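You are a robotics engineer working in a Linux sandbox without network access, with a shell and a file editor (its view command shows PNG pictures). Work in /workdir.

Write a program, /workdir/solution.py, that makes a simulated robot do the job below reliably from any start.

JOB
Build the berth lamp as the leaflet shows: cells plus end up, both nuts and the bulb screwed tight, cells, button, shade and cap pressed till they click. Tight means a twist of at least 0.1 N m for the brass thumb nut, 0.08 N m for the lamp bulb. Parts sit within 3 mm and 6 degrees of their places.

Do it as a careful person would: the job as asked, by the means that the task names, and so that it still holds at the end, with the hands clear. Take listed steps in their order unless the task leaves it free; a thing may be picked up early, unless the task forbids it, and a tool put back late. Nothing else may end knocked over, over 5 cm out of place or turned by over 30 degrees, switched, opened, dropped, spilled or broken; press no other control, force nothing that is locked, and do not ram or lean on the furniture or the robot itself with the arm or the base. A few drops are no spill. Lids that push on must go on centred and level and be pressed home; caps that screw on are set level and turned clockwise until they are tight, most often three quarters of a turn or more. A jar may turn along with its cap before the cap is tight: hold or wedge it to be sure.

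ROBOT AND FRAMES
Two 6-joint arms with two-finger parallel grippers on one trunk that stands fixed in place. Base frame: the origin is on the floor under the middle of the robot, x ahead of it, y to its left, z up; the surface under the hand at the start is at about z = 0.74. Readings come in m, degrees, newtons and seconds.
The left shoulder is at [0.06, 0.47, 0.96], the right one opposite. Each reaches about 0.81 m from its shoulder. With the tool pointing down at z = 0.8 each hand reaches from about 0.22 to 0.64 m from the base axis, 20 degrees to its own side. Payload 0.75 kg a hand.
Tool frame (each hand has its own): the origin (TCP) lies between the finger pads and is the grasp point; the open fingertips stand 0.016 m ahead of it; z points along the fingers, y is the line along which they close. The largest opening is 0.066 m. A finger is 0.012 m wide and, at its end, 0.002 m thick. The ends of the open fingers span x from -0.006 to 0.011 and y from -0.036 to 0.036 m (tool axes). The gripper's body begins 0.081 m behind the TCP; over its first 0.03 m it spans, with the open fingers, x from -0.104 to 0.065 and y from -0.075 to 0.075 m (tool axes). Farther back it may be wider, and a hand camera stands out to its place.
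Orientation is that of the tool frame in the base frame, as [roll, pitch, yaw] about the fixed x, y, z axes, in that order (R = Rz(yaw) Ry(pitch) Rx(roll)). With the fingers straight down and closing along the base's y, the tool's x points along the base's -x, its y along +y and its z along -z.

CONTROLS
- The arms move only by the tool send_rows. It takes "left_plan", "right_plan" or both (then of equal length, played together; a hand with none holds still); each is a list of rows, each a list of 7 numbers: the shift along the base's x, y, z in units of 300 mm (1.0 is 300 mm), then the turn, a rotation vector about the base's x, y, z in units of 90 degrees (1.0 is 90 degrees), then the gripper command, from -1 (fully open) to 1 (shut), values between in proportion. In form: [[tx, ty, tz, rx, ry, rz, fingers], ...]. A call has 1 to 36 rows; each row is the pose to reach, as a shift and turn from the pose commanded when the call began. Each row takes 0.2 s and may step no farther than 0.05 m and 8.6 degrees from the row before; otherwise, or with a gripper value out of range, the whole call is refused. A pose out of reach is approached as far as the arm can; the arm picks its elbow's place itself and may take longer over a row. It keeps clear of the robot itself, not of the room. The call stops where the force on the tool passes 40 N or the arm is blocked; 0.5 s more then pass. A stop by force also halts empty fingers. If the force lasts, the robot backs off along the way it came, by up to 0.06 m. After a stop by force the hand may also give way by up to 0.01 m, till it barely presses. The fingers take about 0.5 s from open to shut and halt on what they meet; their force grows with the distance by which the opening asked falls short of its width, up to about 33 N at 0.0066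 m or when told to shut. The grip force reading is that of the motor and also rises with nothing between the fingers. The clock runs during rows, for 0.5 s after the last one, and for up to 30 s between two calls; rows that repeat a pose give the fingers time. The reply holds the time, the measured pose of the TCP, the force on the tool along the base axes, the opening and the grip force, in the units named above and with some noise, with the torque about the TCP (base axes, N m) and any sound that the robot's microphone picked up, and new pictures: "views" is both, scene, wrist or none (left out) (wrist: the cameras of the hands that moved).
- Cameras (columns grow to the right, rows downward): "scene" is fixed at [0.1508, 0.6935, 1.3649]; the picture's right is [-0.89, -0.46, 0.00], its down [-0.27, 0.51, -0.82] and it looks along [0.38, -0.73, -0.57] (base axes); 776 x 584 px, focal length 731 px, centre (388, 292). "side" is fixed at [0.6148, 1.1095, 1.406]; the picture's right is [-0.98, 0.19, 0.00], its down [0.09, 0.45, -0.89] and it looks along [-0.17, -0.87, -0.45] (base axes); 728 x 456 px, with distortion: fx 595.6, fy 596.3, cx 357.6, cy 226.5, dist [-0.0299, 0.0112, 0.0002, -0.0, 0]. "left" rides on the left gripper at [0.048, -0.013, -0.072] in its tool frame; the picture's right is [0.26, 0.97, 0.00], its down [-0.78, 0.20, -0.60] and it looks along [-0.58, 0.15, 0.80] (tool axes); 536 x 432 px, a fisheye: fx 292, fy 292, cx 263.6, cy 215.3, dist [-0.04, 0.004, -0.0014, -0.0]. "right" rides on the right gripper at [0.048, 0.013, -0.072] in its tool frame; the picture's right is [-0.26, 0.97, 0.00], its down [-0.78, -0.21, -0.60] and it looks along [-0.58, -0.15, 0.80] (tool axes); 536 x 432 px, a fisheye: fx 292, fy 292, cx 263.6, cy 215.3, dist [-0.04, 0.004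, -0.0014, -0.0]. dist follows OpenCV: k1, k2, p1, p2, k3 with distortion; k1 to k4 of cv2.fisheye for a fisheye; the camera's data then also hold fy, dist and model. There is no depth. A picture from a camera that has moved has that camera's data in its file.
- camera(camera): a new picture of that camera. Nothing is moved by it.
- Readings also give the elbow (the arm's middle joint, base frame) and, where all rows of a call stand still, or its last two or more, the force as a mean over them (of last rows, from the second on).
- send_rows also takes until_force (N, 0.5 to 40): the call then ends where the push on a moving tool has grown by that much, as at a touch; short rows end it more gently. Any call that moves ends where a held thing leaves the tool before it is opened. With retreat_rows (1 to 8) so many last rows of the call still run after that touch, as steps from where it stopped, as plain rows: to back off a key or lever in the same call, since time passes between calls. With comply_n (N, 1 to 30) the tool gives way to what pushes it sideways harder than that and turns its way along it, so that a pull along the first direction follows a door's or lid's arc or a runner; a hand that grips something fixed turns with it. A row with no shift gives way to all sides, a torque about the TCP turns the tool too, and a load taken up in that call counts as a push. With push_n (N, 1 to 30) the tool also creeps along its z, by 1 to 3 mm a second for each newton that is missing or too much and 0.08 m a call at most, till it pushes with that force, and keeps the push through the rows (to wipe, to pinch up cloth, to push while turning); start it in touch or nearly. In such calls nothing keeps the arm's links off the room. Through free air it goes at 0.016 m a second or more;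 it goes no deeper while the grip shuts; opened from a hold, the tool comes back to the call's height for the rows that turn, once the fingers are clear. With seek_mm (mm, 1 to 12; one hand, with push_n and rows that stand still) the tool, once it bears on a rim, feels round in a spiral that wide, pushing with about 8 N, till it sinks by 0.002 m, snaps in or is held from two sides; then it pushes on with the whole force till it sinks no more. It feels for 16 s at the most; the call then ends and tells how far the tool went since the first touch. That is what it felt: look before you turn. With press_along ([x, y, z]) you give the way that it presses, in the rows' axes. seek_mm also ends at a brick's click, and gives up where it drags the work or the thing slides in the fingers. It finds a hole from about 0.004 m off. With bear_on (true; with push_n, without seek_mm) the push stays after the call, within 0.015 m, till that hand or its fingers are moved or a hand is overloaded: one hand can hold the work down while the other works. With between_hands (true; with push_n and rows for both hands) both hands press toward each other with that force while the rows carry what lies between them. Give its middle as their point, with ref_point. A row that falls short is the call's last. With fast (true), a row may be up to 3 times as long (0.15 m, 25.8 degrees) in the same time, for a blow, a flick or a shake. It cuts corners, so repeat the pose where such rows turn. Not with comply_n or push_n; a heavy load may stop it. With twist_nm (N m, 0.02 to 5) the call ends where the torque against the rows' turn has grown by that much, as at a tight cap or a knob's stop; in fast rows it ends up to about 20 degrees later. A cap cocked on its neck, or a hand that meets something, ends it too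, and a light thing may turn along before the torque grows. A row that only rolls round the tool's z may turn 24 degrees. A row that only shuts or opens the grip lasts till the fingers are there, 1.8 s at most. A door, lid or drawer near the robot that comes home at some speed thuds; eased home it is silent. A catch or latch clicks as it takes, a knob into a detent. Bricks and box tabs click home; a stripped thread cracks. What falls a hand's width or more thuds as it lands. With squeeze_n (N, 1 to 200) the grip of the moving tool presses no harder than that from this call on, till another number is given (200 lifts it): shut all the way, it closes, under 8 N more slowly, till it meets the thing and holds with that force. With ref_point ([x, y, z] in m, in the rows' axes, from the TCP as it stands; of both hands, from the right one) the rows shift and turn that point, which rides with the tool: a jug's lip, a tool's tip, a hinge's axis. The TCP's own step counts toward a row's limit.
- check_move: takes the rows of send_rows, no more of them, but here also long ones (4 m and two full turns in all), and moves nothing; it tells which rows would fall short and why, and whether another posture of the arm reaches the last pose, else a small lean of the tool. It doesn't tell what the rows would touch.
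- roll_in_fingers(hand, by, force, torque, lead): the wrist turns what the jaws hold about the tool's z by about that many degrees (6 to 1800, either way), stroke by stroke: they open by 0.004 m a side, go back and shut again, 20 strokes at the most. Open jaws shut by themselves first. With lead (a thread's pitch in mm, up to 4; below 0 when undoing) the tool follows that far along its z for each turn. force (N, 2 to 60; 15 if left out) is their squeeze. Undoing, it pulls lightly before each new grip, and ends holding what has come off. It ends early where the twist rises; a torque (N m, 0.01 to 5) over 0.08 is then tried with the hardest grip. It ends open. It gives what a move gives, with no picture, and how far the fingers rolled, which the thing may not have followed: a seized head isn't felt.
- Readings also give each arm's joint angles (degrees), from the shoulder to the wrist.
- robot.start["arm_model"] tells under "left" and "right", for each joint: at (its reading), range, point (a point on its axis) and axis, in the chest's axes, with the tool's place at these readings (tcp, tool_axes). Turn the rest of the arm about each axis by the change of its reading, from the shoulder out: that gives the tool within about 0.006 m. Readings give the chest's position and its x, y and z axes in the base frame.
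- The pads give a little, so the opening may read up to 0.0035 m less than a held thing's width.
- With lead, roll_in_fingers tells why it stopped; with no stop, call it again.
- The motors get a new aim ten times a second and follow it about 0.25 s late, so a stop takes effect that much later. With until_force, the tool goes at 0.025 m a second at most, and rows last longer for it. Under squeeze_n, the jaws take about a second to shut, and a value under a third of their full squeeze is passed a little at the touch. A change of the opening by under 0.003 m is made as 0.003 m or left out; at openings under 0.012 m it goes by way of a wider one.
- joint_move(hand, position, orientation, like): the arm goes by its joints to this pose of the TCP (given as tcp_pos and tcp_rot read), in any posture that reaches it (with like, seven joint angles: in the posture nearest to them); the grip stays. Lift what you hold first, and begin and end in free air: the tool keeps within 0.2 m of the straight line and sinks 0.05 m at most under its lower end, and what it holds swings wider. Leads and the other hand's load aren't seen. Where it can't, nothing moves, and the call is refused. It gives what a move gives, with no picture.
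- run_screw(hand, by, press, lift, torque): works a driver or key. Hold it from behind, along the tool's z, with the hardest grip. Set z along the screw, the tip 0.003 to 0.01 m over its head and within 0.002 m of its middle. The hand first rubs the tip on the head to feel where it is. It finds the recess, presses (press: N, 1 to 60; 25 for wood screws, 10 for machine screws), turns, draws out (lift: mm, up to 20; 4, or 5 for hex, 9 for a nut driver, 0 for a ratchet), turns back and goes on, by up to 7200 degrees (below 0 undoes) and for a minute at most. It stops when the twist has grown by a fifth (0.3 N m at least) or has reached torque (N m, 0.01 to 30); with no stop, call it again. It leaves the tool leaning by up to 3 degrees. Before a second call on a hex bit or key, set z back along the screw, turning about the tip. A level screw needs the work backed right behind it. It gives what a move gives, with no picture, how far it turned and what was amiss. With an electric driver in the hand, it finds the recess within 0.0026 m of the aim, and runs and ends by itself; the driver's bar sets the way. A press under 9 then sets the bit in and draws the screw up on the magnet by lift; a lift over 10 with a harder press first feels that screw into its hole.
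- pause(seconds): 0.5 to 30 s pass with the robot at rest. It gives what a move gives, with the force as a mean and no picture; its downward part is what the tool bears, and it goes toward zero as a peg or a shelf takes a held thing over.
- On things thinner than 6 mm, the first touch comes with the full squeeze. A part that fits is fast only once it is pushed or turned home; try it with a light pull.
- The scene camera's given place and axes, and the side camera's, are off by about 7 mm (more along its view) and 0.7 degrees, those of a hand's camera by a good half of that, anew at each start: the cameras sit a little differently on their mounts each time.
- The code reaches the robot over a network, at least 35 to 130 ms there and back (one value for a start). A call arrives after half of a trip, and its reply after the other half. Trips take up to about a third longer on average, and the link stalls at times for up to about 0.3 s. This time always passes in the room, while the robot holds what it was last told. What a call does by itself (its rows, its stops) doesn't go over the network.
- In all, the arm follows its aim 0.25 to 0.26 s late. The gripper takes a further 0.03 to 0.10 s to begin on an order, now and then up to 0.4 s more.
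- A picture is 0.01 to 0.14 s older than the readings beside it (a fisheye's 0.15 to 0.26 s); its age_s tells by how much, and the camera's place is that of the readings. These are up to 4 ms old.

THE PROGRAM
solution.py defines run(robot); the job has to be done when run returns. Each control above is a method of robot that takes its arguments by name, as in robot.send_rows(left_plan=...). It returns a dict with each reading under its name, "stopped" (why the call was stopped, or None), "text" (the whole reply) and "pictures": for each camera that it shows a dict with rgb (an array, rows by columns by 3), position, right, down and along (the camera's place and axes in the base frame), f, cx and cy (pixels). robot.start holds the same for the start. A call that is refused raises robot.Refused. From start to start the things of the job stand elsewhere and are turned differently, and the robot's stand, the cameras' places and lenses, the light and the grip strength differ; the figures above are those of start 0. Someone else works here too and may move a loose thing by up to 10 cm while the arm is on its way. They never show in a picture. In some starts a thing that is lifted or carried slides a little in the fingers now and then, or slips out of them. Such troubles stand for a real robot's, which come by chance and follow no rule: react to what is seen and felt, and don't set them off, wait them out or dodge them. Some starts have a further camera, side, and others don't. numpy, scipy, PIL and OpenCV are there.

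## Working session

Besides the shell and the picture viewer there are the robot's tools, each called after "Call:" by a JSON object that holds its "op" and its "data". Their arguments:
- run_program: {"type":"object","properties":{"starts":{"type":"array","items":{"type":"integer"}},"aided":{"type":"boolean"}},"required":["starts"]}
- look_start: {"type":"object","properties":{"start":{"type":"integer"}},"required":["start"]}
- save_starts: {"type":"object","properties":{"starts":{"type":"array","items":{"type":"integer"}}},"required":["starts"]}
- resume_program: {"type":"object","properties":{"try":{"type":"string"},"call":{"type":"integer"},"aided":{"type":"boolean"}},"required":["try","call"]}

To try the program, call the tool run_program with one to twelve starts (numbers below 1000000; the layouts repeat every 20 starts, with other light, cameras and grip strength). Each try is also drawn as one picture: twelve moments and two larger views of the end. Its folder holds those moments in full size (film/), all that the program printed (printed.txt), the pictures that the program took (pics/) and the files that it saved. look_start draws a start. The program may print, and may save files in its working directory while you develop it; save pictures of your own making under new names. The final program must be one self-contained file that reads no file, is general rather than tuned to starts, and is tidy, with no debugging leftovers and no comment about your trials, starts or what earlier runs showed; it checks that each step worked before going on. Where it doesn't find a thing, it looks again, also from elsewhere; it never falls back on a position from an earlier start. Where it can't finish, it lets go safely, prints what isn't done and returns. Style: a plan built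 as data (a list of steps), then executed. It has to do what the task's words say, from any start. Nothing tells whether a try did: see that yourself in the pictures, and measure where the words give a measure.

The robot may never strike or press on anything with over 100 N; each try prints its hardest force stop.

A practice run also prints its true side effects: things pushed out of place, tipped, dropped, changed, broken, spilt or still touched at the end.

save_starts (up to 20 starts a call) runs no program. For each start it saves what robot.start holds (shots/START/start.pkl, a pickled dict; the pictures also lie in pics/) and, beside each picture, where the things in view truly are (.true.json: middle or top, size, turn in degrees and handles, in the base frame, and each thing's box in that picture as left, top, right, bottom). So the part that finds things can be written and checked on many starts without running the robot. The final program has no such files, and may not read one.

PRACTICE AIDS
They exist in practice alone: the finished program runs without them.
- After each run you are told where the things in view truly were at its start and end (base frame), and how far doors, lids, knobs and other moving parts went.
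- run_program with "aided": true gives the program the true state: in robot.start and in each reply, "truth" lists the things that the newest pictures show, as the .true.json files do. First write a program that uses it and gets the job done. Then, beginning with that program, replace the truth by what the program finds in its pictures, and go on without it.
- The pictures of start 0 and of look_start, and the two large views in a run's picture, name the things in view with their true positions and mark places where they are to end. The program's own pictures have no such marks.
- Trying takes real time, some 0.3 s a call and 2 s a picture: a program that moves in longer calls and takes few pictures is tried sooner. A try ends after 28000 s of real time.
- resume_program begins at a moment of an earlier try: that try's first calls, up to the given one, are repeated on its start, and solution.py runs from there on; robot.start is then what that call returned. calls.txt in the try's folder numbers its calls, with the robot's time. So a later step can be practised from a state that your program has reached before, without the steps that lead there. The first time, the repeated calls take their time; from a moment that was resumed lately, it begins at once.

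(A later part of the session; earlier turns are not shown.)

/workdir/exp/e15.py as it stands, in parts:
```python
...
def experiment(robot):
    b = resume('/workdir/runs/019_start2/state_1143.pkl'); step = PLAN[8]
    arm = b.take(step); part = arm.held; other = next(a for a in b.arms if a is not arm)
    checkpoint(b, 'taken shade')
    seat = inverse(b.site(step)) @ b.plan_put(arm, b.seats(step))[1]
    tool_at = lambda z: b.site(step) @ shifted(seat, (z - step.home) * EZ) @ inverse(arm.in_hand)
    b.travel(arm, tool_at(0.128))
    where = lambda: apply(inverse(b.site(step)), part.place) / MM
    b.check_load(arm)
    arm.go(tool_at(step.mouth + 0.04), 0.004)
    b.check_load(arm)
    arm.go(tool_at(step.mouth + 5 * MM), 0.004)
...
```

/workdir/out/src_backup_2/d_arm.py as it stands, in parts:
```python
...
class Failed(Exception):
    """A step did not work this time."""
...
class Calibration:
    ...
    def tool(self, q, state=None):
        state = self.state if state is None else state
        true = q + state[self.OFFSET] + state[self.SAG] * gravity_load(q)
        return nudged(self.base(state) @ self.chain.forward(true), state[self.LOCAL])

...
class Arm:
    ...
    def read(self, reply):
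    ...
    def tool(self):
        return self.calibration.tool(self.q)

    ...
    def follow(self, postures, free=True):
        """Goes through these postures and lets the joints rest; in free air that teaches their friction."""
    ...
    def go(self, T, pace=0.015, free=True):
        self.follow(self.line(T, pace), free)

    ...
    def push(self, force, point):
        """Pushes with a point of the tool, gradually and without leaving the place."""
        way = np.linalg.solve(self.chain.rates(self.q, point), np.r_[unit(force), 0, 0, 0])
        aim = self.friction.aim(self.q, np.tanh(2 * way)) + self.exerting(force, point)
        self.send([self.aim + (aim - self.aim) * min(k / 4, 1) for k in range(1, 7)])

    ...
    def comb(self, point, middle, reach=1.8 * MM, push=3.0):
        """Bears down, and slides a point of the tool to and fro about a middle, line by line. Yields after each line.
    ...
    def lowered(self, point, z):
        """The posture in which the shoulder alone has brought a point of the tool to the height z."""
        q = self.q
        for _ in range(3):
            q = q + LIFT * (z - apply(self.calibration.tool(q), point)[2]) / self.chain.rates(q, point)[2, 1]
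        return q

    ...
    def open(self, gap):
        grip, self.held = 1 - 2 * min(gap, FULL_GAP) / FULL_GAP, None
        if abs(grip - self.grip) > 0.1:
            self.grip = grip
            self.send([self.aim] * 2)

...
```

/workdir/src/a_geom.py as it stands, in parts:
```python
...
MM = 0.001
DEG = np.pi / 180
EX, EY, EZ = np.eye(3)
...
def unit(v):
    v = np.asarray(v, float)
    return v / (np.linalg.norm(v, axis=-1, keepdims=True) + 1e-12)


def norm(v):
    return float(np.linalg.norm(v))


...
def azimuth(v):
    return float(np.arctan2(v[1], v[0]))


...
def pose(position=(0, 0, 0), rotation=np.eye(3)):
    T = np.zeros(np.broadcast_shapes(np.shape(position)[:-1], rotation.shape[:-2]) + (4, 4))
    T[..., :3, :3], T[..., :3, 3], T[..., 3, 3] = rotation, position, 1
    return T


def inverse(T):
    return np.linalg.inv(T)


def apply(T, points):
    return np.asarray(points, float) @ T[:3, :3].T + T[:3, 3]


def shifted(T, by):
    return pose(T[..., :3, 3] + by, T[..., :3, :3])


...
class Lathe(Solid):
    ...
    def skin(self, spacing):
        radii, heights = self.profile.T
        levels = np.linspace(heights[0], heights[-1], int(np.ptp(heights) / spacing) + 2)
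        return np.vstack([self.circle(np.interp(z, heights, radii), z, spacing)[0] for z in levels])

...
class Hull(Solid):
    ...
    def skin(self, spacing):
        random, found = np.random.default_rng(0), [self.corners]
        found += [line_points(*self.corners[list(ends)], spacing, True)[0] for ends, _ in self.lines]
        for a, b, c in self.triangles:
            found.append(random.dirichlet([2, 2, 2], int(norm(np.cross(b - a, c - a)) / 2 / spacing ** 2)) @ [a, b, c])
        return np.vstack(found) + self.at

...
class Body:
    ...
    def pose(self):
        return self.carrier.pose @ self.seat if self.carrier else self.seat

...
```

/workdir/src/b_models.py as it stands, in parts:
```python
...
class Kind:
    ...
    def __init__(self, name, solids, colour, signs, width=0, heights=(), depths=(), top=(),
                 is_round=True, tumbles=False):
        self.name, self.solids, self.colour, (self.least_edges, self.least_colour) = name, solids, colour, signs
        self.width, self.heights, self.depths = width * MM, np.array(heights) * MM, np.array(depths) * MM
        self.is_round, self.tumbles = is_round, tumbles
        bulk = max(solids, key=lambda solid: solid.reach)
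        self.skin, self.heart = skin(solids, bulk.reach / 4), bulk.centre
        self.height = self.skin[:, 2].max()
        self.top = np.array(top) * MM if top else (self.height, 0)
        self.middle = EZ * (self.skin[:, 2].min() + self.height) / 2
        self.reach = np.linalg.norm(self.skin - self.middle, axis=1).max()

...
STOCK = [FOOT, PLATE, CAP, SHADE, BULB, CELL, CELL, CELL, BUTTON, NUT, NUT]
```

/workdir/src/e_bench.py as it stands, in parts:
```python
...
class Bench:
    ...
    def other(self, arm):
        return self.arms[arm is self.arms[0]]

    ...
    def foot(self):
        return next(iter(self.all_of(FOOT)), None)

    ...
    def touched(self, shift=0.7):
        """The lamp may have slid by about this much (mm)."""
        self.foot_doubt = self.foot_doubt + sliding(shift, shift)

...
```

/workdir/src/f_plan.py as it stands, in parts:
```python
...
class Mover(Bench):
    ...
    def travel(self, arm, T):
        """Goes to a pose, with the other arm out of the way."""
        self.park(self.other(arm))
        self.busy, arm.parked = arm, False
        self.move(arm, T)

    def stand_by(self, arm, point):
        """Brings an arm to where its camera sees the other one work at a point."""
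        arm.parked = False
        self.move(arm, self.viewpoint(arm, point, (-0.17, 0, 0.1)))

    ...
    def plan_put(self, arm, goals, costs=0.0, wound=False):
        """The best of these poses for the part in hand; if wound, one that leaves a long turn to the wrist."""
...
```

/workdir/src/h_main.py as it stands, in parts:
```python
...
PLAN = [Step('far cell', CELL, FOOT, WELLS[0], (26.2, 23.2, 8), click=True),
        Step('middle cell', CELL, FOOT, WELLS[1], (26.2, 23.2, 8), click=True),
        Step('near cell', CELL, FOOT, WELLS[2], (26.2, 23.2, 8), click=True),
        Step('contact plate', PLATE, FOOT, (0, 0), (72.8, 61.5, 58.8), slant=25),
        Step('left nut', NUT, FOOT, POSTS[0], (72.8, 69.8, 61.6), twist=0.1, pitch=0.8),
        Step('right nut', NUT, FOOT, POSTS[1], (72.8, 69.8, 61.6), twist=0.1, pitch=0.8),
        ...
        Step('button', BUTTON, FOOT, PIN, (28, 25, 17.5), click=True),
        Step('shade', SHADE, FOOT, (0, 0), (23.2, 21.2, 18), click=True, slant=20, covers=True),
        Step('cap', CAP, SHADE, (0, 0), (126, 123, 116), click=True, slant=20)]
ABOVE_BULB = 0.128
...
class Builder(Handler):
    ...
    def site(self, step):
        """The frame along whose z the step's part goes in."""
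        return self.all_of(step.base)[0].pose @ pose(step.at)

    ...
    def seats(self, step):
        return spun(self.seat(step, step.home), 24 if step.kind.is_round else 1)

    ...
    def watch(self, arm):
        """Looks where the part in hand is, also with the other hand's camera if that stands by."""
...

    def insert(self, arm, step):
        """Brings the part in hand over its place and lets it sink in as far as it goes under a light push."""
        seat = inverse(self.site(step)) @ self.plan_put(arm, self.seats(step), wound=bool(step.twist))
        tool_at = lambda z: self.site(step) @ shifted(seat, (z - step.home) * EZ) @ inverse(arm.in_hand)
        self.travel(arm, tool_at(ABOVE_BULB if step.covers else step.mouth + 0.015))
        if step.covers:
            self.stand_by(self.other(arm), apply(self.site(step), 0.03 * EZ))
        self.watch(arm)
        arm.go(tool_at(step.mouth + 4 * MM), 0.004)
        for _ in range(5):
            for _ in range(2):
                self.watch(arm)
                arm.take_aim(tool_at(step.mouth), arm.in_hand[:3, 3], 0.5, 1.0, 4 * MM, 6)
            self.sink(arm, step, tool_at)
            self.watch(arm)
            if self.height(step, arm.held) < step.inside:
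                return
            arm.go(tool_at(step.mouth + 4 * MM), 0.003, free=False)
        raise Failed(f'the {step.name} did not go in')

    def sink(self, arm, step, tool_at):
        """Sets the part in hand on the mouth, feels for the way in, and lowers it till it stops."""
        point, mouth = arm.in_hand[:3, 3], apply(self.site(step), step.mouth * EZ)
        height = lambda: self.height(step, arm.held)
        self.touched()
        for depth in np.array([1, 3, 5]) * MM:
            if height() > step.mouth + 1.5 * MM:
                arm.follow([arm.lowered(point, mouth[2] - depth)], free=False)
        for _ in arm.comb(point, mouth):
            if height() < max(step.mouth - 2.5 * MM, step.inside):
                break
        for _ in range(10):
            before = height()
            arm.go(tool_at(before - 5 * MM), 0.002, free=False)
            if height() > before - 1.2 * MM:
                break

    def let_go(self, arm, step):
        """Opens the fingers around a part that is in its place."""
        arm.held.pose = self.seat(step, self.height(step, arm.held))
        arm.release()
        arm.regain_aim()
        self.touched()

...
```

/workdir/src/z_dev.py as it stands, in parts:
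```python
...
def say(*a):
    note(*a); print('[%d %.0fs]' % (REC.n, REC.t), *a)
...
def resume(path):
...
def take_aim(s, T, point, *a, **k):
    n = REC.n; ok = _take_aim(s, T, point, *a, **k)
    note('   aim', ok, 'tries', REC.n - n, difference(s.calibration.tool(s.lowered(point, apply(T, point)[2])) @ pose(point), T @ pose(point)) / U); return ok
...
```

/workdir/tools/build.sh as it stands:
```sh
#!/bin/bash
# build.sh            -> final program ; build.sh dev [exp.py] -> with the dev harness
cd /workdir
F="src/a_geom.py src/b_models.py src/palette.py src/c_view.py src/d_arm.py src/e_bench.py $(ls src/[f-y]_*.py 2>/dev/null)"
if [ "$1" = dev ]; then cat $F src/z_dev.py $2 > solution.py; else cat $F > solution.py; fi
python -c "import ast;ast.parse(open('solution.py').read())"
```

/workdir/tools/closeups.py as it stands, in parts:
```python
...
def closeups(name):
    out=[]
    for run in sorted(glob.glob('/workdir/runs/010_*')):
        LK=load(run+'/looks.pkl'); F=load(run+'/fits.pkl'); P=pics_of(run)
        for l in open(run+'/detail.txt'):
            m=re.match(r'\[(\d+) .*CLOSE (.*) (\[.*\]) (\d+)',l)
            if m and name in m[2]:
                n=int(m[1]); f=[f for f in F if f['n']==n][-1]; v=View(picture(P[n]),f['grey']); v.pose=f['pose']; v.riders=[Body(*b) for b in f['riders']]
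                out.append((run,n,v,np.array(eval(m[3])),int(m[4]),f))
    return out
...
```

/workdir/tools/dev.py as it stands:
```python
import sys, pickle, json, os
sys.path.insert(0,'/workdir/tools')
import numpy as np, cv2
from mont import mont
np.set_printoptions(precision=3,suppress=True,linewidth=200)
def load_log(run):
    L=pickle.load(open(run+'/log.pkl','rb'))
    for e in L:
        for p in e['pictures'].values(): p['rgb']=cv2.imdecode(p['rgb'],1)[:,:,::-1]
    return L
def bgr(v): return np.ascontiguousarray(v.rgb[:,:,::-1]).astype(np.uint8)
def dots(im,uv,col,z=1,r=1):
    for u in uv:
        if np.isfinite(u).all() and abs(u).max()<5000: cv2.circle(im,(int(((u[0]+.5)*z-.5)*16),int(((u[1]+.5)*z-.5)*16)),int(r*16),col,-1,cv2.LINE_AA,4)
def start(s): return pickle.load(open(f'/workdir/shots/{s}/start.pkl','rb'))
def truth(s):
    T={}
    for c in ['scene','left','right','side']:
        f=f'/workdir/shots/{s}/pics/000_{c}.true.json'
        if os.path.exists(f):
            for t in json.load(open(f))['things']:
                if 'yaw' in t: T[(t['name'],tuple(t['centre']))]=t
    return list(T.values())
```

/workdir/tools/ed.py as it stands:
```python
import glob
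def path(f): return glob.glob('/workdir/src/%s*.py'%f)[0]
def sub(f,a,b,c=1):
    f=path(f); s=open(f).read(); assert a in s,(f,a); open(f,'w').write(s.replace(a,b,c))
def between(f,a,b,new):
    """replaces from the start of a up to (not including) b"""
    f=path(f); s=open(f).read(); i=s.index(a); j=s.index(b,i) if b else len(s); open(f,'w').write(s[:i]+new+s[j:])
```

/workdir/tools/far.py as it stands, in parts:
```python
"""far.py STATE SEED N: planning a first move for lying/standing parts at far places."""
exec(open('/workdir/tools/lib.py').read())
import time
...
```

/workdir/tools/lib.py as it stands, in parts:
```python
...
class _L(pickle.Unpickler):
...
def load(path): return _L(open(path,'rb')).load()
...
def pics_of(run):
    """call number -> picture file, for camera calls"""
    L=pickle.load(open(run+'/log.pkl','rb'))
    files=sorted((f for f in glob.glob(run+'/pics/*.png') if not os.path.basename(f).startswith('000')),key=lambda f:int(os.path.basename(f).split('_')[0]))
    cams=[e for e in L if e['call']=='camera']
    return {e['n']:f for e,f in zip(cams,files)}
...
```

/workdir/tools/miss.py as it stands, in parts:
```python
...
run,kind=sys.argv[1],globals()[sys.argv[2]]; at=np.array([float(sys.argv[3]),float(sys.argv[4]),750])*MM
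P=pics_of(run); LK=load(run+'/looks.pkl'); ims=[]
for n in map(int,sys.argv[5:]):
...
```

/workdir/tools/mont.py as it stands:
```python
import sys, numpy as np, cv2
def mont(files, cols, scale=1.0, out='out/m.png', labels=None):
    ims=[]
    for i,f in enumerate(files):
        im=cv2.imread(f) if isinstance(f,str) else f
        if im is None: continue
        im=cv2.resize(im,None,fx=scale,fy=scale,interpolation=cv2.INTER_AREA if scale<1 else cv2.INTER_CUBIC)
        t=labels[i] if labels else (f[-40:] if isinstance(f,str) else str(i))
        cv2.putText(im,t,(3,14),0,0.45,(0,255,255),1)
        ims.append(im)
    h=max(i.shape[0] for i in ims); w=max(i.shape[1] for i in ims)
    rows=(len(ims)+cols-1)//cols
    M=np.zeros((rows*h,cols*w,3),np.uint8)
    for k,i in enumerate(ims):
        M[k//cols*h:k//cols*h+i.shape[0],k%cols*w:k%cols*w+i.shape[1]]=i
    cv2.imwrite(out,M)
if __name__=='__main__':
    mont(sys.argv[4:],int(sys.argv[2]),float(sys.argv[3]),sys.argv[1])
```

```bash
cd /workdir && export OPENBLAS_NUM_THREADS=1 && cat > tools/shade1.py <<'E'
exec(open('/workdir/tools/lib.py').read())
import io,re
for run in sys.argv[1:]:
    run='runs/'+run; det=open(run+'/detail.txt').read()
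    det=det[det.index('taken shade'):]; det=det[:det.index('done shade')] if 'done shade' in det else det
    L={e['n']:e for e in pickle.load(open(run+'/log.pkl','rb'))}; looks=load(run+'/looks.pkl')
    lines=det.split('\n'); N=lambda l:int(l[1:].split()[0])
    for i,l in enumerate(lines):
        if ' sunk ' not in l: continue
        n1=N(l); j=max(k for k in range(i) if ' aim ' in lines[k]); n0=N(lines[j])
        b=_L(io.BytesIO(looks[min(k for k in looks if k>n1)][0])).load(); arm=[a for a in b.arms if a.held][0]
        w=[x for x in lines[i:] if 'watched' in x][0].split('watched')[1][:34]
        print(run,arm.side,'yaw %.0f'%(azimuth(arm.tool[:3,0])/DEG),lines[j].split(']',1)[1].strip(),'=>',w)
        q0=None
        for n in list(range(n0,min(n0+5,n1+1))):
            arm.read(L[n]); P=inverse(b.foot.pose)@arm.tool@arm.in_hand; q0=arm.q if q0 is None else q0
            print('    ',n,len(L[n]['args'].get(arm.side+'_plan',[])),P[:3,3]/MM,'axis',P[:2,2]/DEG,'dq',(arm.q-q0)/DEG)
E
python tools/shade1.py 028_start63 028_start75 028_start76 028_start79 028_start61 028_start62 028_start66 028_start71 027_start52 027_start55 027_start45
```

```text
runs/028_start63 right yaw 177 aim False tries 6 [-0.73 -0.73  0.   -0.19  0.58 -0.14] =>  [-3.31 -1.44 21.3 ] tilt 2.8 []
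     908 4 [-0.61 -0.49 23.99] axis [0.55 0.13] dq [0. 0. 0. 0. 0. 0.]
     909 3 [-2.07 -0.26 23.08] axis [0.84 0.1 ] dq [-0.02  0.03  0.05  0.3  -0.06 -0.13]
     910 8 [-0.49 -0.68 22.7 ] axis [0.57 0.2 ] dq [-0.02  0.09  0.09 -0.   -0.15 -0.12]
     911 8 [-0.4  -0.58 22.61] axis [0.57 0.29] dq [-0.02  0.2  -0.1   0.   -0.05 -0.32]
     912 8 [-0.21 -0.49 22.52] axis [0.56 0.28] dq [-0.03  0.22 -0.12 -0.   -0.07 -0.32]
runs/028_start63 right yaw 177 aim True tries 1 [-0.39  0.2   0.    0.35 -0.39 -0.13] =>  [-3.73 -0.11 20.8 ] tilt 2.8 []
     943 4 [-0.11  1.11 25.96] axis [-0.46 -0.64] dq [0. 0. 0. 0. 0. 0.]
     944 4 [-1.35 -0.97 22.39] axis [-0.22 -0.16] dq [0.01 0.33 0.02 0.1  0.19 0.01]
     945 3 [-1.98 -0.75 22.21] axis [-0.12 -0.2 ] dq [0.02 0.33 0.03 0.21 0.17 0.  ]
     946 8 [-1.77 -0.91 22.11] axis [-0.12 -0.16] dq [ 0.01  0.37 -0.02  0.2   0.22 -0.  ]
     947 8 [ 0.57 -0.8  21.58] axis [-0.45 -0.14] dq [-0.03  0.52 -0.08 -0.16  0.09  0.11]
runs/028_start75 right yaw -118 aim False tries 6 [-0.51 -0.31 -0.   -1.14  0.64  0.18] =>  [-1.78 -2.46 20.62] tilt 2.6 []
     1020 4 [ 0.54  1.64 29.49] axis [0.34 0.56] dq [0. 0. 0. 0. 0. 0.]
     1021 4 [-0.41 -0.1  23.69] axis [0.56 1.12] dq [ 0.06  0.6  -0.01 -0.1  -0.    0.09]
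     1022 3 [-0.87  0.16 22.34] axis [0.66 1.14] dq [ 0.08  0.75 -0.02 -0.04 -0.07  0.19]
     1023 8 [-1.58 -1.58 22.17] axis [0.85 1.4 ] dq [ 0.03  0.75 -0.01 -0.02  0.23  0.31]
     1024 8 [ 0.62  1.28 21.62] axis [0.57 1.03] dq [ 0.02  1.03 -0.39 -0.06 -0.12  0.17]
runs/028_start76 right yaw 163 aim True tries 0 [-0.07  0.29  0.   -0.51 -0.3  -0.3 ] =>  [-1.58  0.32 21.4 ] tilt 2.5 []Traceback (most recent call last):
  File "/workdir/tools/shade1.py", line 16, in <module>
    arm.read(L[n]); P=inverse(b.foot.pose)@arm.tool@arm.in_hand; q0=arm.q if q0 is None else q0
    ~~~~~~~~^^^^^^
  File "<string>", line 919, in read
  File "<string>", line 918, in <lambda>
KeyError: 'right_joint angles'
```

```bash
cd /workdir && export OPENBLAS_NUM_THREADS=1 && sed -i "s/            arm.read(L\[n\]);/            if L[n]['call']=='camera': continue\n            arm.read(L[n]);/; s/range(n0,min(n0+5,n1+1))/range(n0-2*(L[n0]['call']=='camera'),min(n0+4,n1+1))/" tools/shade1.py && python tools/shade1.py 028_start76 028_start79 028_start61 028_start62 028_start66 028_start71 027_start52 027_start55 027_start45 027_start48 027_start50
```

```text
runs/028_start76 right yaw 163 aim True tries 0 [-0.07  0.29  0.   -0.51 -0.3  -0.3 ] =>  [-1.58  0.32 21.4 ] tilt 2.5 []
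     1035 4 [ 0.22  1.23 25.9 ] axis [-0.4   0.24] dq [0. 0. 0. 0. 0. 0.]
     1038 4 [-1.2   1.14 25.18] axis [-0.11  0.24] dq [-0.02  0.01  0.05  0.28 -0.   -0.12]
     1039 4 [-1.56  1.73 23.74] axis [-0.02  0.21] dq [-0.02  0.16  0.03  0.37 -0.16 -0.14]
     1040 3 [-1.63  1.78 23.58] axis [0.14 0.17] dq [-0.11  0.2  -0.03  0.54 -0.15 -0.25]
runs/028_start76 right yaw 163 aim True tries 3 [-0.01  0.2   0.   -0.07  0.29 -0.34] =>  [-0.95 -0.03 20.47] tilt 2.9 []
     1074 4 [ 0.39  1.52 26.97] axis [ 0.17 -0.3 ] dq [0. 0. 0. 0. 0. 0.]
     1075 4 [-0.04  1.48 24.33] axis [ 0.25 -0.25] dq [ 0.01  0.21  0.12  0.04 -0.22  0.12]
     1076 3 [-1.08  2.   22.51] axis [ 0.53 -0.34] dq [-0.04  0.33  0.17  0.33 -0.42  0.1 ]
     1077 8 [-0.77  1.34 22.45] axis [ 0.46 -0.31] dq [-0.05  0.36  0.15  0.26 -0.26  0.49]
runs/028_start79 right yaw -112 aim False tries 6 [-0.18 -0.07  0.   -1.09 -0.04 -0.06] =>  [-0.84 -2.1  21.19] tilt 1.5 []
     1068 4 [ 0.35  1.37 27.61] axis [-0.32  0.65] dq [0. 0. 0. 0. 0. 0.]
     1069 4 [ 0.99  0.35 24.15] axis [-0.41  0.96] dq [ 0.01  0.35  0.02 -0.19 -0.1   0.02]
     1070 3 [ 1.2   0.96 23.82] axis [-0.43  0.88] dq [ 0.01  0.4  -0.01 -0.19 -0.21  0.03]
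     1071 8 [ 0.78 -1.68 23.97] axis [-0.27  1.32] dq [-0.04  0.41 -0.07 -0.19  0.31  0.2 ]
runs/028_start61 right yaw -171 aim True tries 5 [-0.3   0.32 -0.   -0.03 -0.01  0.3 ] =>  [-0.78  0.4  21.65] tilt 3.2 []
     1006 4 [ 0.01  1.51 26.82] axis [-0.11 -0.33] dq [0. 0. 0. 0. 0. 0.]
     1007 4 [-1.47  0.61 23.52] axis [ 0.19 -0.03] dq [ 0.    0.35 -0.08  0.23  0.09 -0.  ]
     1008 3 [-1.41  1.03 23.22] axis [ 0.18 -0.1 ] dq [ 0.01  0.39 -0.07  0.21  0.    0.07]
     1009 8 [-1.42  1.   23.32] axis [ 0.03 -0.1 ] dq [ 0.11  0.37 -0.03  0.01  0.03  0.39]
runs/028_start61 right yaw -171 aim True tries 2 [ 0.14  0.03 -0.    0.23 -0.77 -0.87] =>  [ 0.33  0.88 22.45] tilt 2.2 []
     1037 4 [ 0.53  1.62 27.82] axis [-0.86 -0.77] dq [0. 0. 0. 0. 0. 0.]
     1038 4 [ 0.3   1.54 23.66] axis [-0.88 -0.62] dq [ 0.05  0.36  0.18 -0.13 -0.38  0.1 ]
     1039 3 [ 0.43  1.55 23.65] axis [-0.94 -0.62] dq [ 0.07  0.36  0.19 -0.2  -0.39  0.19]
     1040 8 [-0.5  -0.26 23.32] axis [-0.62 -0.58] dq [ 0.02  0.4   0.09 -0.01  0.2   1.17]
runs/028_start61 right yaw -171 aim True tries 0 [-0.29 -0.17  0.   -0.29  0.07  0.14] =>  [ 0.36  0.65 19.15] tilt 0.4 []
     1067 3 [-1.11 -1.29 19.12] axis [0.19 0.66] dq [0. 0. 0. 0. 0. 0.]
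     1068 6 [ 0.56 -0.05 18.96] axis [-0.15  0.02] dq [-0.08 -0.55  1.17 -0.41 -1.4   0.19]
runs/028_start62 right yaw -3 aim True tries 1 [ 0.04 -0.07  0.   -0.75  0.04 -0.48] =>  [ 0.61 -0.22 18.18] tilt 1.1 []
     1006 4 [ 0.5   1.28 27.26] axis [-0.15  0.35] dq [0. 0. 0. 0. 0. 0.]
     1007 4 [ 0.21 -1.31 21.63] axis [0.07 0.98] dq [-0.05  0.58 -0.01  0.    0.1  -0.03]
     1008 3 [-0.43 -1.97 18.89] axis [0.32 1.2 ] dq [-0.11  0.88 -0.09  0.18  0.11 -0.2 ]
     1009 6 [ 1.65  0.01 18.74] axis [-0.28  0.08] dq [-0.19 -0.32  2.3  -0.19 -2.48 -0.21]
runs/028_start66 right yaw 174 aim True tries 1 [ 0.32 -0.32  0.   -0.65  0.65 -0.28] =>  [ 0.36  0.31 18.63] tilt 0.7 []
     991 4 [ 0.96  1.67 28.99] axis [0.39 0.14] dq [0. 0. 0. 0. 0. 0.]
     992 4 [-0.79 -0.73 19.74] axis [0.89 1.06] dq [-0.    1.2  -0.48  0.19  0.32 -0.  ]
     993 3 [-0.64 -0.43 18.89] axis [0.88 1.04] dq [-0.    1.28 -0.47  0.18  0.19 -0.03]
     994 6 [ 0.97  0.76 18.5 ] axis [-0.23 -0.31] dq [ 0.23 -0.66  3.35 -0.67 -3.26  0.72]
runs/028_start71 right yaw -178 aim True tries 0 [-0.3  -0.35  0.   -0.57 -0.32 -0.63] =>  [ 0.16  0.64 18.8 ] tilt 0.1 []
     980 4 [ 0.22  0.89 27.03] axis [-0.46  0.22] dq [0. 0. 0. 0. 0. 0.]
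     983 4 [-0.62 -1.2  22.76] axis [-0.24  0.66] dq [-0.01  0.34  0.18  0.01 -0.02  0.02]
     984 3 [-0.97 -0.72 19.72] axis [-0.18  0.64] dq [ 0.01  0.61  0.27  0.01 -0.3   0.32]
     985 6 [ 0.79  0.27 18.88] axis [-0.37  0.01] dq [-0.24 -0.15  1.85  0.12 -2.24 -0.87]
runs/027_start52 right yaw 163 aim False tries 6 [-0.27  1.25 -0.    0.5   0.52 -0.14] =>  [-2.13  1.56 22.48] tilt 1.7 []
     971 4 [-0.18  1.63 24.3 ] axis [ 0.5  -0.59] dq [0. 0. 0. 0. 0. 0.]
     972 3 [-1.05  0.88 23.12] axis [ 0.66 -0.51] dq [-0.01 -0.01  0.22  0.12 -0.09 -0.02]
     973 8 [-0.48  0.42 22.9 ] axis [ 0.57 -0.44] dq [-0.03 -0.01  0.28  0.02 -0.11 -0.01]
     974 8 [ 0.02  0.17 22.79] axis [ 0.5  -0.35] dq [-0.02  0.07  0.18 -0.08 -0.03 -0.  ]
runs/027_start52 right yaw 164 aim True tries 1 [ 0.05 -0.26 -0.   -0.45  0.06  0.72] =>  [ 0.31  0.43 18.8 ] tilt 0.2 []
     1001 4 [ 0.4   0.83 26.3 ] axis [-0.06  0.15] dq [0. 0. 0. 0. 0. 0.]
     1002 4 [-0.4  -0.74 23.56] axis [0.15 0.63] dq [ 0.    0.46 -0.33  0.08  0.41 -0.02]
     1003 3 [-1.08 -0.3  23.28] axis [0.26 0.51] dq [ 0.01  0.47 -0.33  0.21  0.39  0.16]
     1004 8 [-1.4  -0.57 21.81] axis [0.3  0.58] dq [ 0.02  0.59 -0.27  0.23  0.32  0.29]
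runs/027_start55 right yaw -112 aim True tries 0 [-0.03  0.29 -0.   -0.63  0.   -0.47] =>  [ 0.34 -0.18 17.78] tilt 0.5 []
     1059 4 [ 0.54  1.79 27.79] axis [-0.26  0.19] dq [0. 0. 0. 0. 0. 0.]
     1062 4 [ 0.18  1.36 24.24] axis [-0.2   0.28] dq [ 0.01  0.16  0.39  0.02 -0.44 -0.03]
     1063 3 [-0.12  0.11 20.24] axis [-0.07  0.61] dq [-0.01  0.52  0.48  0.01 -0.54  0.  ]
     1064 6 [ 0.78  2.31 18.18] axis [-0.2  -0.41] dq [-0.18 -0.27  2.39  0.35 -2.64 -0.62]
runs/027_start45 right yaw 175 aim True tries 0 [-0.14 -0.47  0.   -0.55  0.1  -0.48] =>  [-0.39  0.46 20.62] tilt 2.9 []
     929 4 [ 0.18  0.39 25.74] axis [-0.03  0.31] dq [0. 0. 0. 0. 0. 0.]
     932 4 [-0.07  0.47 23.9 ] axis [0.07 0.32] dq [-0.03  0.14  0.08  0.09 -0.19 -0.  ]
     933 3 [ 1.26  0.47 23.33] axis [0.1  0.41] dq [-0.15  0.45 -0.37  0.09  0.06  0.02]
     934 8 [ 4.32 -1.65 21.12] axis [0.17 0.4 ] dq [-0.54  0.51 -0.06  0.1  -0.16  0.6 ]
runs/027_start48 right yaw 176 aim True tries 1 [-0.36 -0.05  0.    0.98 -0.13 -0.15] =>  [ 0.78 -0.79 19.7 ] tilt 0.9 []
     981 4 [-0.21  0.38 24.53] axis [-0.11 -1.12] dq [0. 0. 0. 0. 0. 0.]
     982 3 [-1.31 -1.46 21.22] axis [ 0.09 -0.82] dq [-0.01  0.15  0.34  0.09 -0.14 -0.01]
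     983 8 [-1.22 -1.02 20.33] axis [ 0.1  -0.83] dq [-0.01  0.28  0.27  0.1  -0.22  0.  ]
     984 6 [ 0.87 -0.2  19.83] axis [-0.18 -0.22] dq [ 0.09  1.25 -1.35 -0.29  0.88 -0.27]
runs/027_start50 right yaw -166 aim True tries 3 [ 0.38  0.29  0.   -0.27  0.65  0.27] =>  [ 0.31  0.38 19.08] tilt 0.4 []
     997 4 [ 0.86  1.35 26.47] axis [ 0.51 -0.03] dq [0. 0. 0. 0. 0. 0.]
     998 4 [-0.04  0.54 24.07] axis [0.67 0.09] dq [-0.01  0.09  0.29  0.1  -0.2   0.  ]
     999 3 [-1.21 -0.83 19.33] axis [0.9  0.53] dq [ 0.03  0.58  0.29  0.11 -0.19  0.04]
     1000 6 [ 1.73  1.48 19.32] axis [-0.39 -0.39] dq [ 0.34 -0.44  2.3  -0.87 -2.46  0.93]
```

```bash
cd /workdir && grep -B9 -A14 "met something" runs/028_start75/detail.txt | cut -c1-190; echo; grep -B9 -A14 "met something" runs/028_start71/detail.txt | cut -c1-190; for k in "far cell" "middle cell" "near cell" "contact plate" "left nut" "right nut" bulb button cap; do echo "== $k"; for d in runs/02[78]_*; do awk -v k="$k" '/ comb /{c++} /watched/{if(s){w=$0; sub(/.*watched/,"",w); sub(/\[\]$/,"",w); printf "c%d%s; ", cc, w; s=0}} /sunk/{if(index($0,"sunk " k " ")){s=1; cc=c}; c=0} END{printf "| "}' $d/detail.txt; done | sed 's/  */ /g; s/tilt /t/g'; echo; done
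```

```text
[275 520s] near cell 8.0
[275 520s] CHECKPOINT done near cell
[278 526s]    look left share 0.50 board 100/200 lamp 0/0 corr [ 0.15  0.1   0.27 -0.08 -0.08  0.05] foot [334.24  19.71 740.34] -0.7
[278 526s] inspect contact plate True [648.96 149.73 760.61] tilt 0 moved [ 0.86 -0.28  0.2 ]
[278 526s] plan contact plate [648.96 149.73 760.61] tilt 0 left cost 1.7 lean 25
[281 531s]    look left share 0.52 board 34/65 lamp 0/0 corr [ 0.06 -0.32 -0.43 -0.08  0.01 -0.02] foot [334.24  19.71 740.34] -0.7
[281 531s]    confirm True [-0.58 -0.56 -0.63  0.26  0.24  0.1 ]
[284 536s]    aim True tries 1 [ 0.18 -0.68 -0.   -0.32 -0.25 -0.06]
[285 538s]    landed [ 1.41 -1.92  5.58]
[285 538s] FAILED the hand met something above the contact plate
[290 546s]    look left share 0.50 board 94/188 lamp 0/0 corr [-0.04  0.22  0.24 -0.06 -0.06  0.05] foot [334.24  19.71 740.34] -0.7
[290 546s] inspect contact plate True [648.96 149.51 760.77] tilt 0 moved [0.54 0.38 0.79]
[290 546s] plan contact plate [648.96 149.51 760.77] tilt 0 left cost 2.5 lean 25
[294 560s]    look left share 0.69 board 185/267 lamp 0/0 corr [-0.04  0.02  0.04  0.14  0.    0.09] foot [334.24  19.71 740.34] -0.7
[294 560s]    confirm True [-0.3   0.17 -0.05  0.1   0.15 -0.01]
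[297 565s]    aim True tries 1 [-0.58  0.21 -0.   -0.18 -0.03 -0.12]
[298 567s]    landed [-1.22 -0.09  0.2 ]
[299 568s] shut on contact plate left tcp [640.47 149.96 774.3 ] F [ 3.4 -0.8 -0.2] gap 19.4 {}
[301 570s]    look left share 0.66 board 161/243 lamp 0/0 corr [-0.    0.02 -0.03  0.06  0.01  0.01] foot [334.24  19.71 740.34] -0.7
[301 570s]    load 0.5 share 0.93 [250.] moved [ 0.06 -0.06 -0.04  0.06 -0.21 -0.17]
[301 570s] CHECKPOINT taken contact plate
[303 575s]    look left share 0.86 board 43/55 lamp 124/140 corr [-0.02  0.01  0.14  0.01  0.   -0.02] foot [334.55  19.56 740.32] -0.9
[303 575s]    load 0.5 share 0.89 [239.] moved [-0.01 -0.07  0.03 -0.15  0.15 -0.11]
[303 575s]    watched [-1.48  1.74 83.58] tilt 0.2 []

[243 414s] CHECKPOINT done contact plate
[246 420s]    look left share 0.82 board 557/652 lamp 183/245 corr [ 0.3  -0.02 -0.3  -0.08  0.13  0.03] foot [335.75  29.71 740.  ] 0.7
[246 420s] inspect thumb nut True [416.49 292.85 748.86] tilt 90 moved [ 0.18 -0.51  0.05]
[246 420s] stage thumb nut
[246 420s] plan thumb nut [416.49 292.85 748.86] tilt 90 left cost 3.7 lean 40
[249 431s]    look left share 0.96 board 69/72 lamp 0/0 corr [-0.37  0.45 -0.24  0.08  0.05  0.04] foot [335.75  29.71 740.  ] 0.7
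[249 431s]    confirm True [ 0.14  0.39 -0.04  0.09  0.01  0.17]
[262 449s]    aim True tries 11 [-1.   -0.09 -0.   -0.53 -0.99  0.65]
[263 451s]    landed [ 2.05 -0.56  5.06]
[263 451s] FAILED the hand met something above the thumb nut
[268 463s]    look left share 0.84 board 560/655 lamp 197/245 corr [ 0.23 -0.11 -0.14 -0.09  0.04  0.03] foot [335.49  30.22 739.98] 0.3
[268 463s] inspect thumb nut True [416.25 292.94 748.9 ] tilt 90 moved [-0.34 -0.29  0.07]
[268 463s] stage thumb nut
[268 463s] plan thumb nut [416.25 292.94 748.9 ] tilt 90 left cost 5.9 lean 46
[271 471s]    look left share 0.51 board 185/363 lamp 0/0 corr [-0.12 -0.14  0.02 -0.05  0.04 -0.04] foot [335.49  30.22 739.98] 0.3
[271 471s]    confirm True [0.36 0.08 0.34 0.15 0.02 0.19]
[285 490s]    aim False tries 12 [-1.32 -1.47 -0.   -0.11 -0.96  0.29]
[286 492s]    landed [-0.   -1.46  0.86]
[287 493s] shut on thumb nut left tcp [412.97 301.56 760.98] F [-1.3 -0.7  0. ] gap 16.8 {}
[289 495s]    look left share 0.55 board 125/229 lamp 0/0 corr [ 0.07 -0.17  0.04 -0.01  0.02 -0.  ] foot [335.49  30.22 739.98] 0.3
[289 495s]    load 0.5 share 0.81 [83.] moved [ 0.23 -0.    0.05 -0.12 -0.11 -0.11]
[289 495s] set down thumb nut
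[291 503s]    look left share 0.58 board 140/243 lamp 0/0 corr [-0.39 -0.02 -0.11 -0.03  0.01  0.08] foot [335.49  30.22 739.98] 0.3
[291 503s]    load 0.5 share 0.85 [94.] moved [-0.01 -0.01 -0.06  0.03  0.38  0.03]
== far cell
c3 [25.11 1.12 19.36] t3.0 ; | c3 [25.47 1.12 9.75] t3.9 ; | c1 [25.26 1.3 13.28] t2.8 ; | c3 [26.6 -0.51 12.62] t0.5 ; | c3 [25.64 0.59 20.04] t4.1 ; | c1 [26.38 -0.51 14.46] t0.2 ; | c1 [25.24 1.02 19.93] t2.3 ; | c2 [26.52 -0.51 20.14] t0.1 ; | c2 [26.7 -0.14 12.13] t0.5 ; | c1 [26.59 -0.94 18.54] t0.5 ; | c1 [26.3 -0.28 12.66] t0.6 ; | c9 [26.13 0.26 20.25] t2.6 ; | c3 [24.94 1.48 14.86] t4.4 ; | c2 [25.19 1.19 19.76] t4.0 ; | 
== middle cell
c3 [-0.94 -0.56 13.6 ] t0.3 ; | c1 [ 0.14 -0.36 13.34] t0.4 ; | c2 [-0.44 -0.09 13.19] t0.1 ; | c3 [-0.09 -0.1 14.3 ] t0.2 ; | c2 [-0.38 0.05 11.35] t0.8 ; | c2 [ 1.08 -0.32 13.67] t0.7 ; | c1 [ 0.28 -0.66 19.31] t0.3 ; | c1 [ 0.37 -0. 14.05] t0.5 ; | c2 [ 0.37 -0.65 13.21] t0.5 ; | c1 [-0.08 0.21 21.49] t0.5 ; | c1 [ 0.32 -0.12 14.71] t0.2 ; | c1 [-0.28 0.09 16.79] t0.4 ; | c1 [-0.27 0.05 15.93] t0.6 ; | c2 [-1.17 -0.44 12.04] t1.1 ; | 
== near cell
c2 [-25.83 -0.5 19.24] t0.3 ; | c1 [-25.93 0.01 13.05] t0.1 ; | c2 [-25.64 -0.06 12.79] t0.3 ; | c1 [-26.3 -0.22 12.87] t0.8 ; | c2 [-26.03 -0.15 17.07] t0.1 ; | c3 [-26.12 0.45 12.76] t0.6 ; | c3 [-26.74 -0.06 20.49] t1.4 ; | c1 [-25.08 -0.34 12.81] t0.3 ; | c1 [-26.71 -0.56 13.06] t1.3 ; | c8 [-26.17 -0.22 19.31] t0.7 ; | c4 [-26.06 -0.03 16.62] t0.5 ; | c3 [-25.86 0.25 11.78] t0.4 ; | c3 [-25.86 0.12 12.45] t0.1 ; | c8 [-25.68 -0.09 19.59] t0.7 ; | 
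== contact plate
c1 [ 0. -0.81 58.86] t0.2 ; | c1 [ 0.67 -0.96 58.87] t0.1 ; | c1 [ 0.45 -0.8 58.78] t0.1 ; | c1 [ 0.82 -0.76 58.82] t0.2 ; | c1 [-0.17 -0.73 58.92] t0.7 ; | c1 [ 0.23 -0.91 59.01] t0.2 ; | c2 [ 0.98 -0.88 58.83] t0.2 ; | c1 [ 0.85 -0.83 58.94] t0.3 ; | c1 [ 0.97 -0.93 58.9 ] t0.2 ; | c1 [ 0.94 -0.91 58.95] t0.1 ; | c1 [ 0.86 -0.48 59.2 ] t0.6 ; | c1 [ 0.87 -0.9 59.47] t0.2 ; | c1 [ 0.64 -0.86 59.05] t0.4 ; | c2 [ 0.87 -0.85 58.92] t0.3 ; | 
== left nut
c1 [ 0.63 40.77 66.19] t0.3 ; | c1 [-0.5 40.87 66.09] t0.1 ; | c2 [-0.29 40.66 65.67] t0.2 ; | c1 [-0.9 41.21 65.55] t0.4 ; | c1 [ 0.35 41.1 65.79] t0.5 ; | c1 [-0.03 40.27 66.85] t0.2 ; | c3 [-0.43 40.2 66.22] t0.2 ; | c2 [-0.98 40.97 66.05] t0.5 ; | c1 [-1.03 41.06 66.07] t0.6 ; | c3 [-0.64 40.66 66.02] t0.4 ; | c2 [-0.9 40.74 66.62] t0.2 ; | c2 [-0.95 40.96 66.16] t0.3 ; | c2 [-0.53 40.51 66.29] t0.4 ; | c3 [-0.68 40.81 65.82] t0.3 ; | 
== right nut
c2 [ 0.76 -39.5 67.08] t0.2 ; | c2 [ -0.11 -39.89 69.32] t0.2 ; | c1 [ 0.31 -40.3 66.75] t0.1 ; | c2 [ -0.22 -39.52 66.7 ] t0.4 ; | c1 [ 0.72 -39.26 66.36] t0.3 ; | | c2 [ -0.7 -39.61 66.66] t0.1 ; | c1 [ -0.61 -39.8 66.64] t0.5 ; | c1 [ -1.31 -39.58 67.45] t0.4 ; | c5 [ -0.83 -39.36 66.46] t0.1 ; | c1 [ -0.31 -40.08 66.92] t0.1 ; | c2 [ -0.7 -39.41 66.67] t0.1 ; | c1 [ -0.32 -39.46 66.84] t0.4 ; | c6 [ 0.36 -39.83 67.09] t0.2 ; | 
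== bulb
c1 [-0.8 -0.57 69.86] t0.2 ; | c2 [ 0.33 -0.5 70.48] t0.3 ; | c1 [-0.26 0.02 70.13] t0.1 ; | c2 [-0.36 -0.04 69.56] t0.2 ; | c2 [-0.49 0.17 70.08] t0.7 ; | | c2 [-0.54 -0.07 69.68] t0.4 ; | c1 [-0.3 0.1 70.59] t0.4 ; | c2 [ 0.36 -0.72 69.82] t0.2 ; | c2 [ 0.45 -0.44 69.73] t0.4 ; | c3 [ 0.49 -0.41 70.08] t0.4 ; | c1 [ 0.5 -0.31 69.83] t0.2 ; | c1 [ 0.29 -0.59 70.12] t0.3 ; | c2 [-0.63 -0.17 69.76] t0.2 ; | 
== button
c3 [-76.85 0.49 18.78] t0.6 ; | c4 [-77.54 0.5 17.23] t0.6 ; | c1 [-76.88 0.38 25.32] t0.3 ; c3 [-77.49 0.38 17.46] t0.4 ; | c5 [-77.1 0.6 17.97] t0.7 ; | c1 [-76.69 0.4 19.41] t0.3 ; | | c4 [-77.49 0.93 19.64] t0.5 ; | c3 [-77.22 0.6 16.99] t1.5 ; | c3 [-77.65 0.64 18.47] t0.6 ; | c1 [-77.31 0.63 17.67] t0.2 ; | c3 [-77.05 0.21 19.15] t0.5 ; | c4 [-77.59 0.81 16.98] t0.8 ; | c6 [-76.4 1.12 24.13] t0.5 ; | c9 [-76.93 0.8 25.36] t0.5 ; c2 [-77.73 0.6 17.64] t0.4 ; | 
== cap
c1 [ 0.32 0.87 134.66] t0.3 ; | c3 [ 0.19 0.81 134.54] t0.7 ; | c3 [ 0.4 0.86 134.7 ] t0.5 ; | c2 [ 0.21 0.76 134.78] t0.5 ; | c1 [ 0.41 0.38 134.87] t0.2 ; | | c1 [ 0.15 0.94 134.78] t0.5 ; | c4 [ 0.2 0.6 135.45] t0.5 ; | | c2 [ 0.52 0.61 134.23] t0.4 ; | c3 [ 0.52 0.79 134.56] t0.4 ; | c1 [ 0.13 0.7 134.64] t0.5 ; | c3 [ 0.19 0.73 134.67] t0.4 ; | c4 [ -0.12 0.33 136.26] t0.9 ; | 
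```

```bash
cd /workdir && export OPENBLAS_NUM_THREADS=1 && python - <<'E'
exec(open('/workdir/tools/ed.py').read())
sub('b','''        self.height = self.skin[:, 2].max()
''','''        self.height = self.skin[:, 2].max()
        self.rim = np.linalg.norm(self.skin[self.skin[:, 2] < 0.1 * MM, :2], axis=1).max()
''')
between('h','    def insert(self','    def let_go','''    def insert(self, arm, step):
        """Brings the part in hand over its place and lets it sink in, all round, under a light push.

        A cover that catches on one side tips toward the other, so the next try aims a little that way.
        """
        part = arm.held
        seat = inverse(self.site(step)) @ self.plan_put(arm, self.seats(step), wound=bool(step.twist))
        tool_at = lambda z: self.site(step) @ shifted(seat, (z - step.home) * EZ) @ inverse(arm.in_hand)
        self.travel(arm, tool_at(ABOVE_BULB if step.covers else step.mouth + 0.015))
        if step.covers:
            self.stand_by(self.other(arm), apply(self.site(step), 0.03 * EZ))
        self.watch(arm)
        arm.go(tool_at(step.mouth + 4 * MM), 0.004)
        for _ in range(8):
            for _ in range(2):
                self.watch(arm)
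                arm.take_aim(tool_at(step.mouth), arm.in_hand[:3, 3], 0.5, 1.0, 4 * MM, 6)
            self.sink(arm, step, tool_at)
            self.watch(arm)
            if self.height(step, part) + step.kind.rim * np.sin(part.tilt) < step.inside:
                return
            if step.covers:
                seat[:2, 3] = 0.5 * seat[:2, 3] + 0.9 * MM * unit(part.pose[:3, 2] @ self.site(step)[:3, :2])
            arm.go(tool_at(step.mouth + 4 * MM), 0.003, free=False)
        raise Failed(f'the {step.name} did not go in')

    def sink(self, arm, step, tool_at):
        """Sets the part in hand on the mouth, feels for the way in, and lowers it till it stops."""
        point = arm.in_hand[:3, 3]
        mouth, height = apply(tool_at(step.mouth), point), lambda: self.height(step, arm.held)
        self.touched()
        for depth in np.array([1, 3, 5]) * MM:
            if height() > step.mouth + 1.5 * MM:
                arm.follow([arm.lowered(point, mouth[2] - depth)], free=False)
        for _ in itertools.islice(arm.comb(point, mouth), 4 if step.covers else None):
            if height() < max(step.mouth - 2.5 * MM, step.inside):
                break
        for _ in range(10):
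            before = height()
            arm.go(tool_at(before - 5 * MM), 0.002, free=False)
            if height() > before - 1.2 * MM:
                break

''')
sub('h',"(23.2, 21.2, 18)","(23.2, 20.8, 18)")
E
cat > exp/e17.py <<'E'


def experiment(robot):
    b = resume('/workdir/runs/028_start63/state_888.pkl')
    step = PLAN[8]; arm = [a for a in b.arms if a.held][0]
    for k in range(12):
        n = REC.n
        try:
            b.insert(arm, step); say('in', k, REC.n - n)
        except Failed as e:
            say('failed', e)
        arm.go(shifted(arm.tool, 0.03 * EZ), 0.005, free=False)
E
tools/build.sh dev exp/e17.py; python - <<'E'
exec(open('/workdir/tools/lib.py').read())
print([(k.name,round(k.rim/MM,1)) for k in STOCK])
E
grep -n "^88[6-9]\|^ *88[6-9]" runs/028_start63/calls.txt | cut -c1-120; ls runs/028_start63/state_*
```

```text
[('lamp foot', np.float64(93.2)), ('contact plate', np.float64(49.5)), ('shade cap', np.float64(24.9)), ('lamp shade', np.float64(56.0)), ('lamp bulb', np.float64(6.8)), ('cell', np.float64(7.0)), ('cell', np.float64(7.0)), ('cell', np.float64(7.0)), ('button', np.float64(9.9)), ('thumb nut', np.float64(7.2)), ('thumb nut', np.float64(7.2))]
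886:886 1486.5 s send_rows
887:887 1489.0 s send_rows
888:888 1489.1 s camera
889:889 1494.8 s send_rows
runs/028_start63/state_116.pkl
runs/028_start63/state_129.pkl
runs/028_start63/state_151.pkl
runs/028_start63/state_186.pkl
runs/028_start63/state_204.pkl
runs/028_start63/state_217.pkl
runs/028_start63/state_233.pkl
runs/028_start63/state_268.pkl
runs/028_start63/state_453.pkl
runs/028_start63/state_509.pkl
runs/028_start63/state_707.pkl
runs/028_start63/state_741.pkl
runs/028_start63/state_79.pkl
runs/028_start63/state_837.pkl
runs/028_start63/state_850.pkl
runs/028_start63/state_874.pkl
runs/028_start63/state_888.pkl
runs/028_start63/state_93.pkl
```

Call:
{"op": "resume_program", "data": {"try": "runs/028_start63", "call": 888}}

```text
start 63: the program ran to its end; ended at 2079 s after 380 calls; force stops 0; side effects: lamp shade is still touched; picture: runs/029_start63/film.png
truly, at the start (base frame, m): contact plate middle [0.593, 0.14, 0.76], turned -78.0 degrees; green cell middle [0.489, 0.31, 0.747], turned 8.0 degrees; green cell middle [0.473, 0.14, 0.78], turned -90.0 degrees; green cell middle [0.4, 0.017, 0.747], turned -92.0 degrees; brass thumb nut middle [0.439, 0.267, 0.761], turned -37.0 degrees; brass thumb nut middle [0.617, 0.255, 0.761], turned 55.0 degrees; lamp bulb middle [0.574, -0.299, 0.764], turned -58.0 degrees; dimmer button middle [0.52, -0.374, 0.748], turned 57.0 degrees; lamp shade middle [0.635, -0.186, 0.815], turned 179.0 degrees; shade cap middle [0.465, -0.332, 0.759], turned 96.0 degrees; lamp foot middle [0.533, -0.02, 0.789], turned -90.0 degrees; lamp parts board middle [0.553, -0.02, 0.753], turned -90.0 degrees; red t-shirt middle [0.676, 0.438, 0.784], its own corners (two of the hem, then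 the upper outer ends) [[0.77, 0.446, 0.743], [0.665, 0.419, 0.742], [0.756, 0.567, 0.752], [0.745, 0.378, 0.741]], the middle of its top edge [0.566, 0.47, 0.745], 12% lying open
truly, at the end (base frame, m): contact plate middle [0.336, 0.019, 0.808], turned -93.0 degrees; green cell middle [0.309, 0.021, 0.773], turned 122.0 degrees; green cell middle [0.361, 0.018, 0.773], turned -152.0 degrees; green cell middle [0.335, 0.019, 0.773], turned -82.0 degrees; brass thumb nut middle [0.337, 0.059, 0.814], turned 152.0 degrees; brass thumb nut middle [0.333, -0.021, 0.814], turned 174.0 degrees; lamp bulb middle [0.336, 0.019, 0.831], turned 84.0 degrees; dimmer button middle [0.258, 0.023, 0.766], turned -138.0 degrees; lamp shade middle [0.334, 0.02, 0.851], turned -80.0 degrees; shade cap middle [0.465, -0.332, 0.759], turned 97.0 degrees; lamp foot middle [0.32, 0.02, 0.777], turned -93.0 degrees; lamp parts board middle [0.553, -0.02, 0.753], turned -90.0 degrees
[908 1520s] in 0 20
[926 1554s] in 1 17
[970 1620s] in 2 43
[987 1649s] in 3 16
[1008 1684s] in 4 20
[1039 1736s] in 5 30
[1083 1800s] in 6 43
[1127 1865s] in 7 43
[1209 1978s] in 8 81
[1229 2010s] in 9 19
[1250 2047s] in 10 20
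[1267 2076s] in 11 16
```

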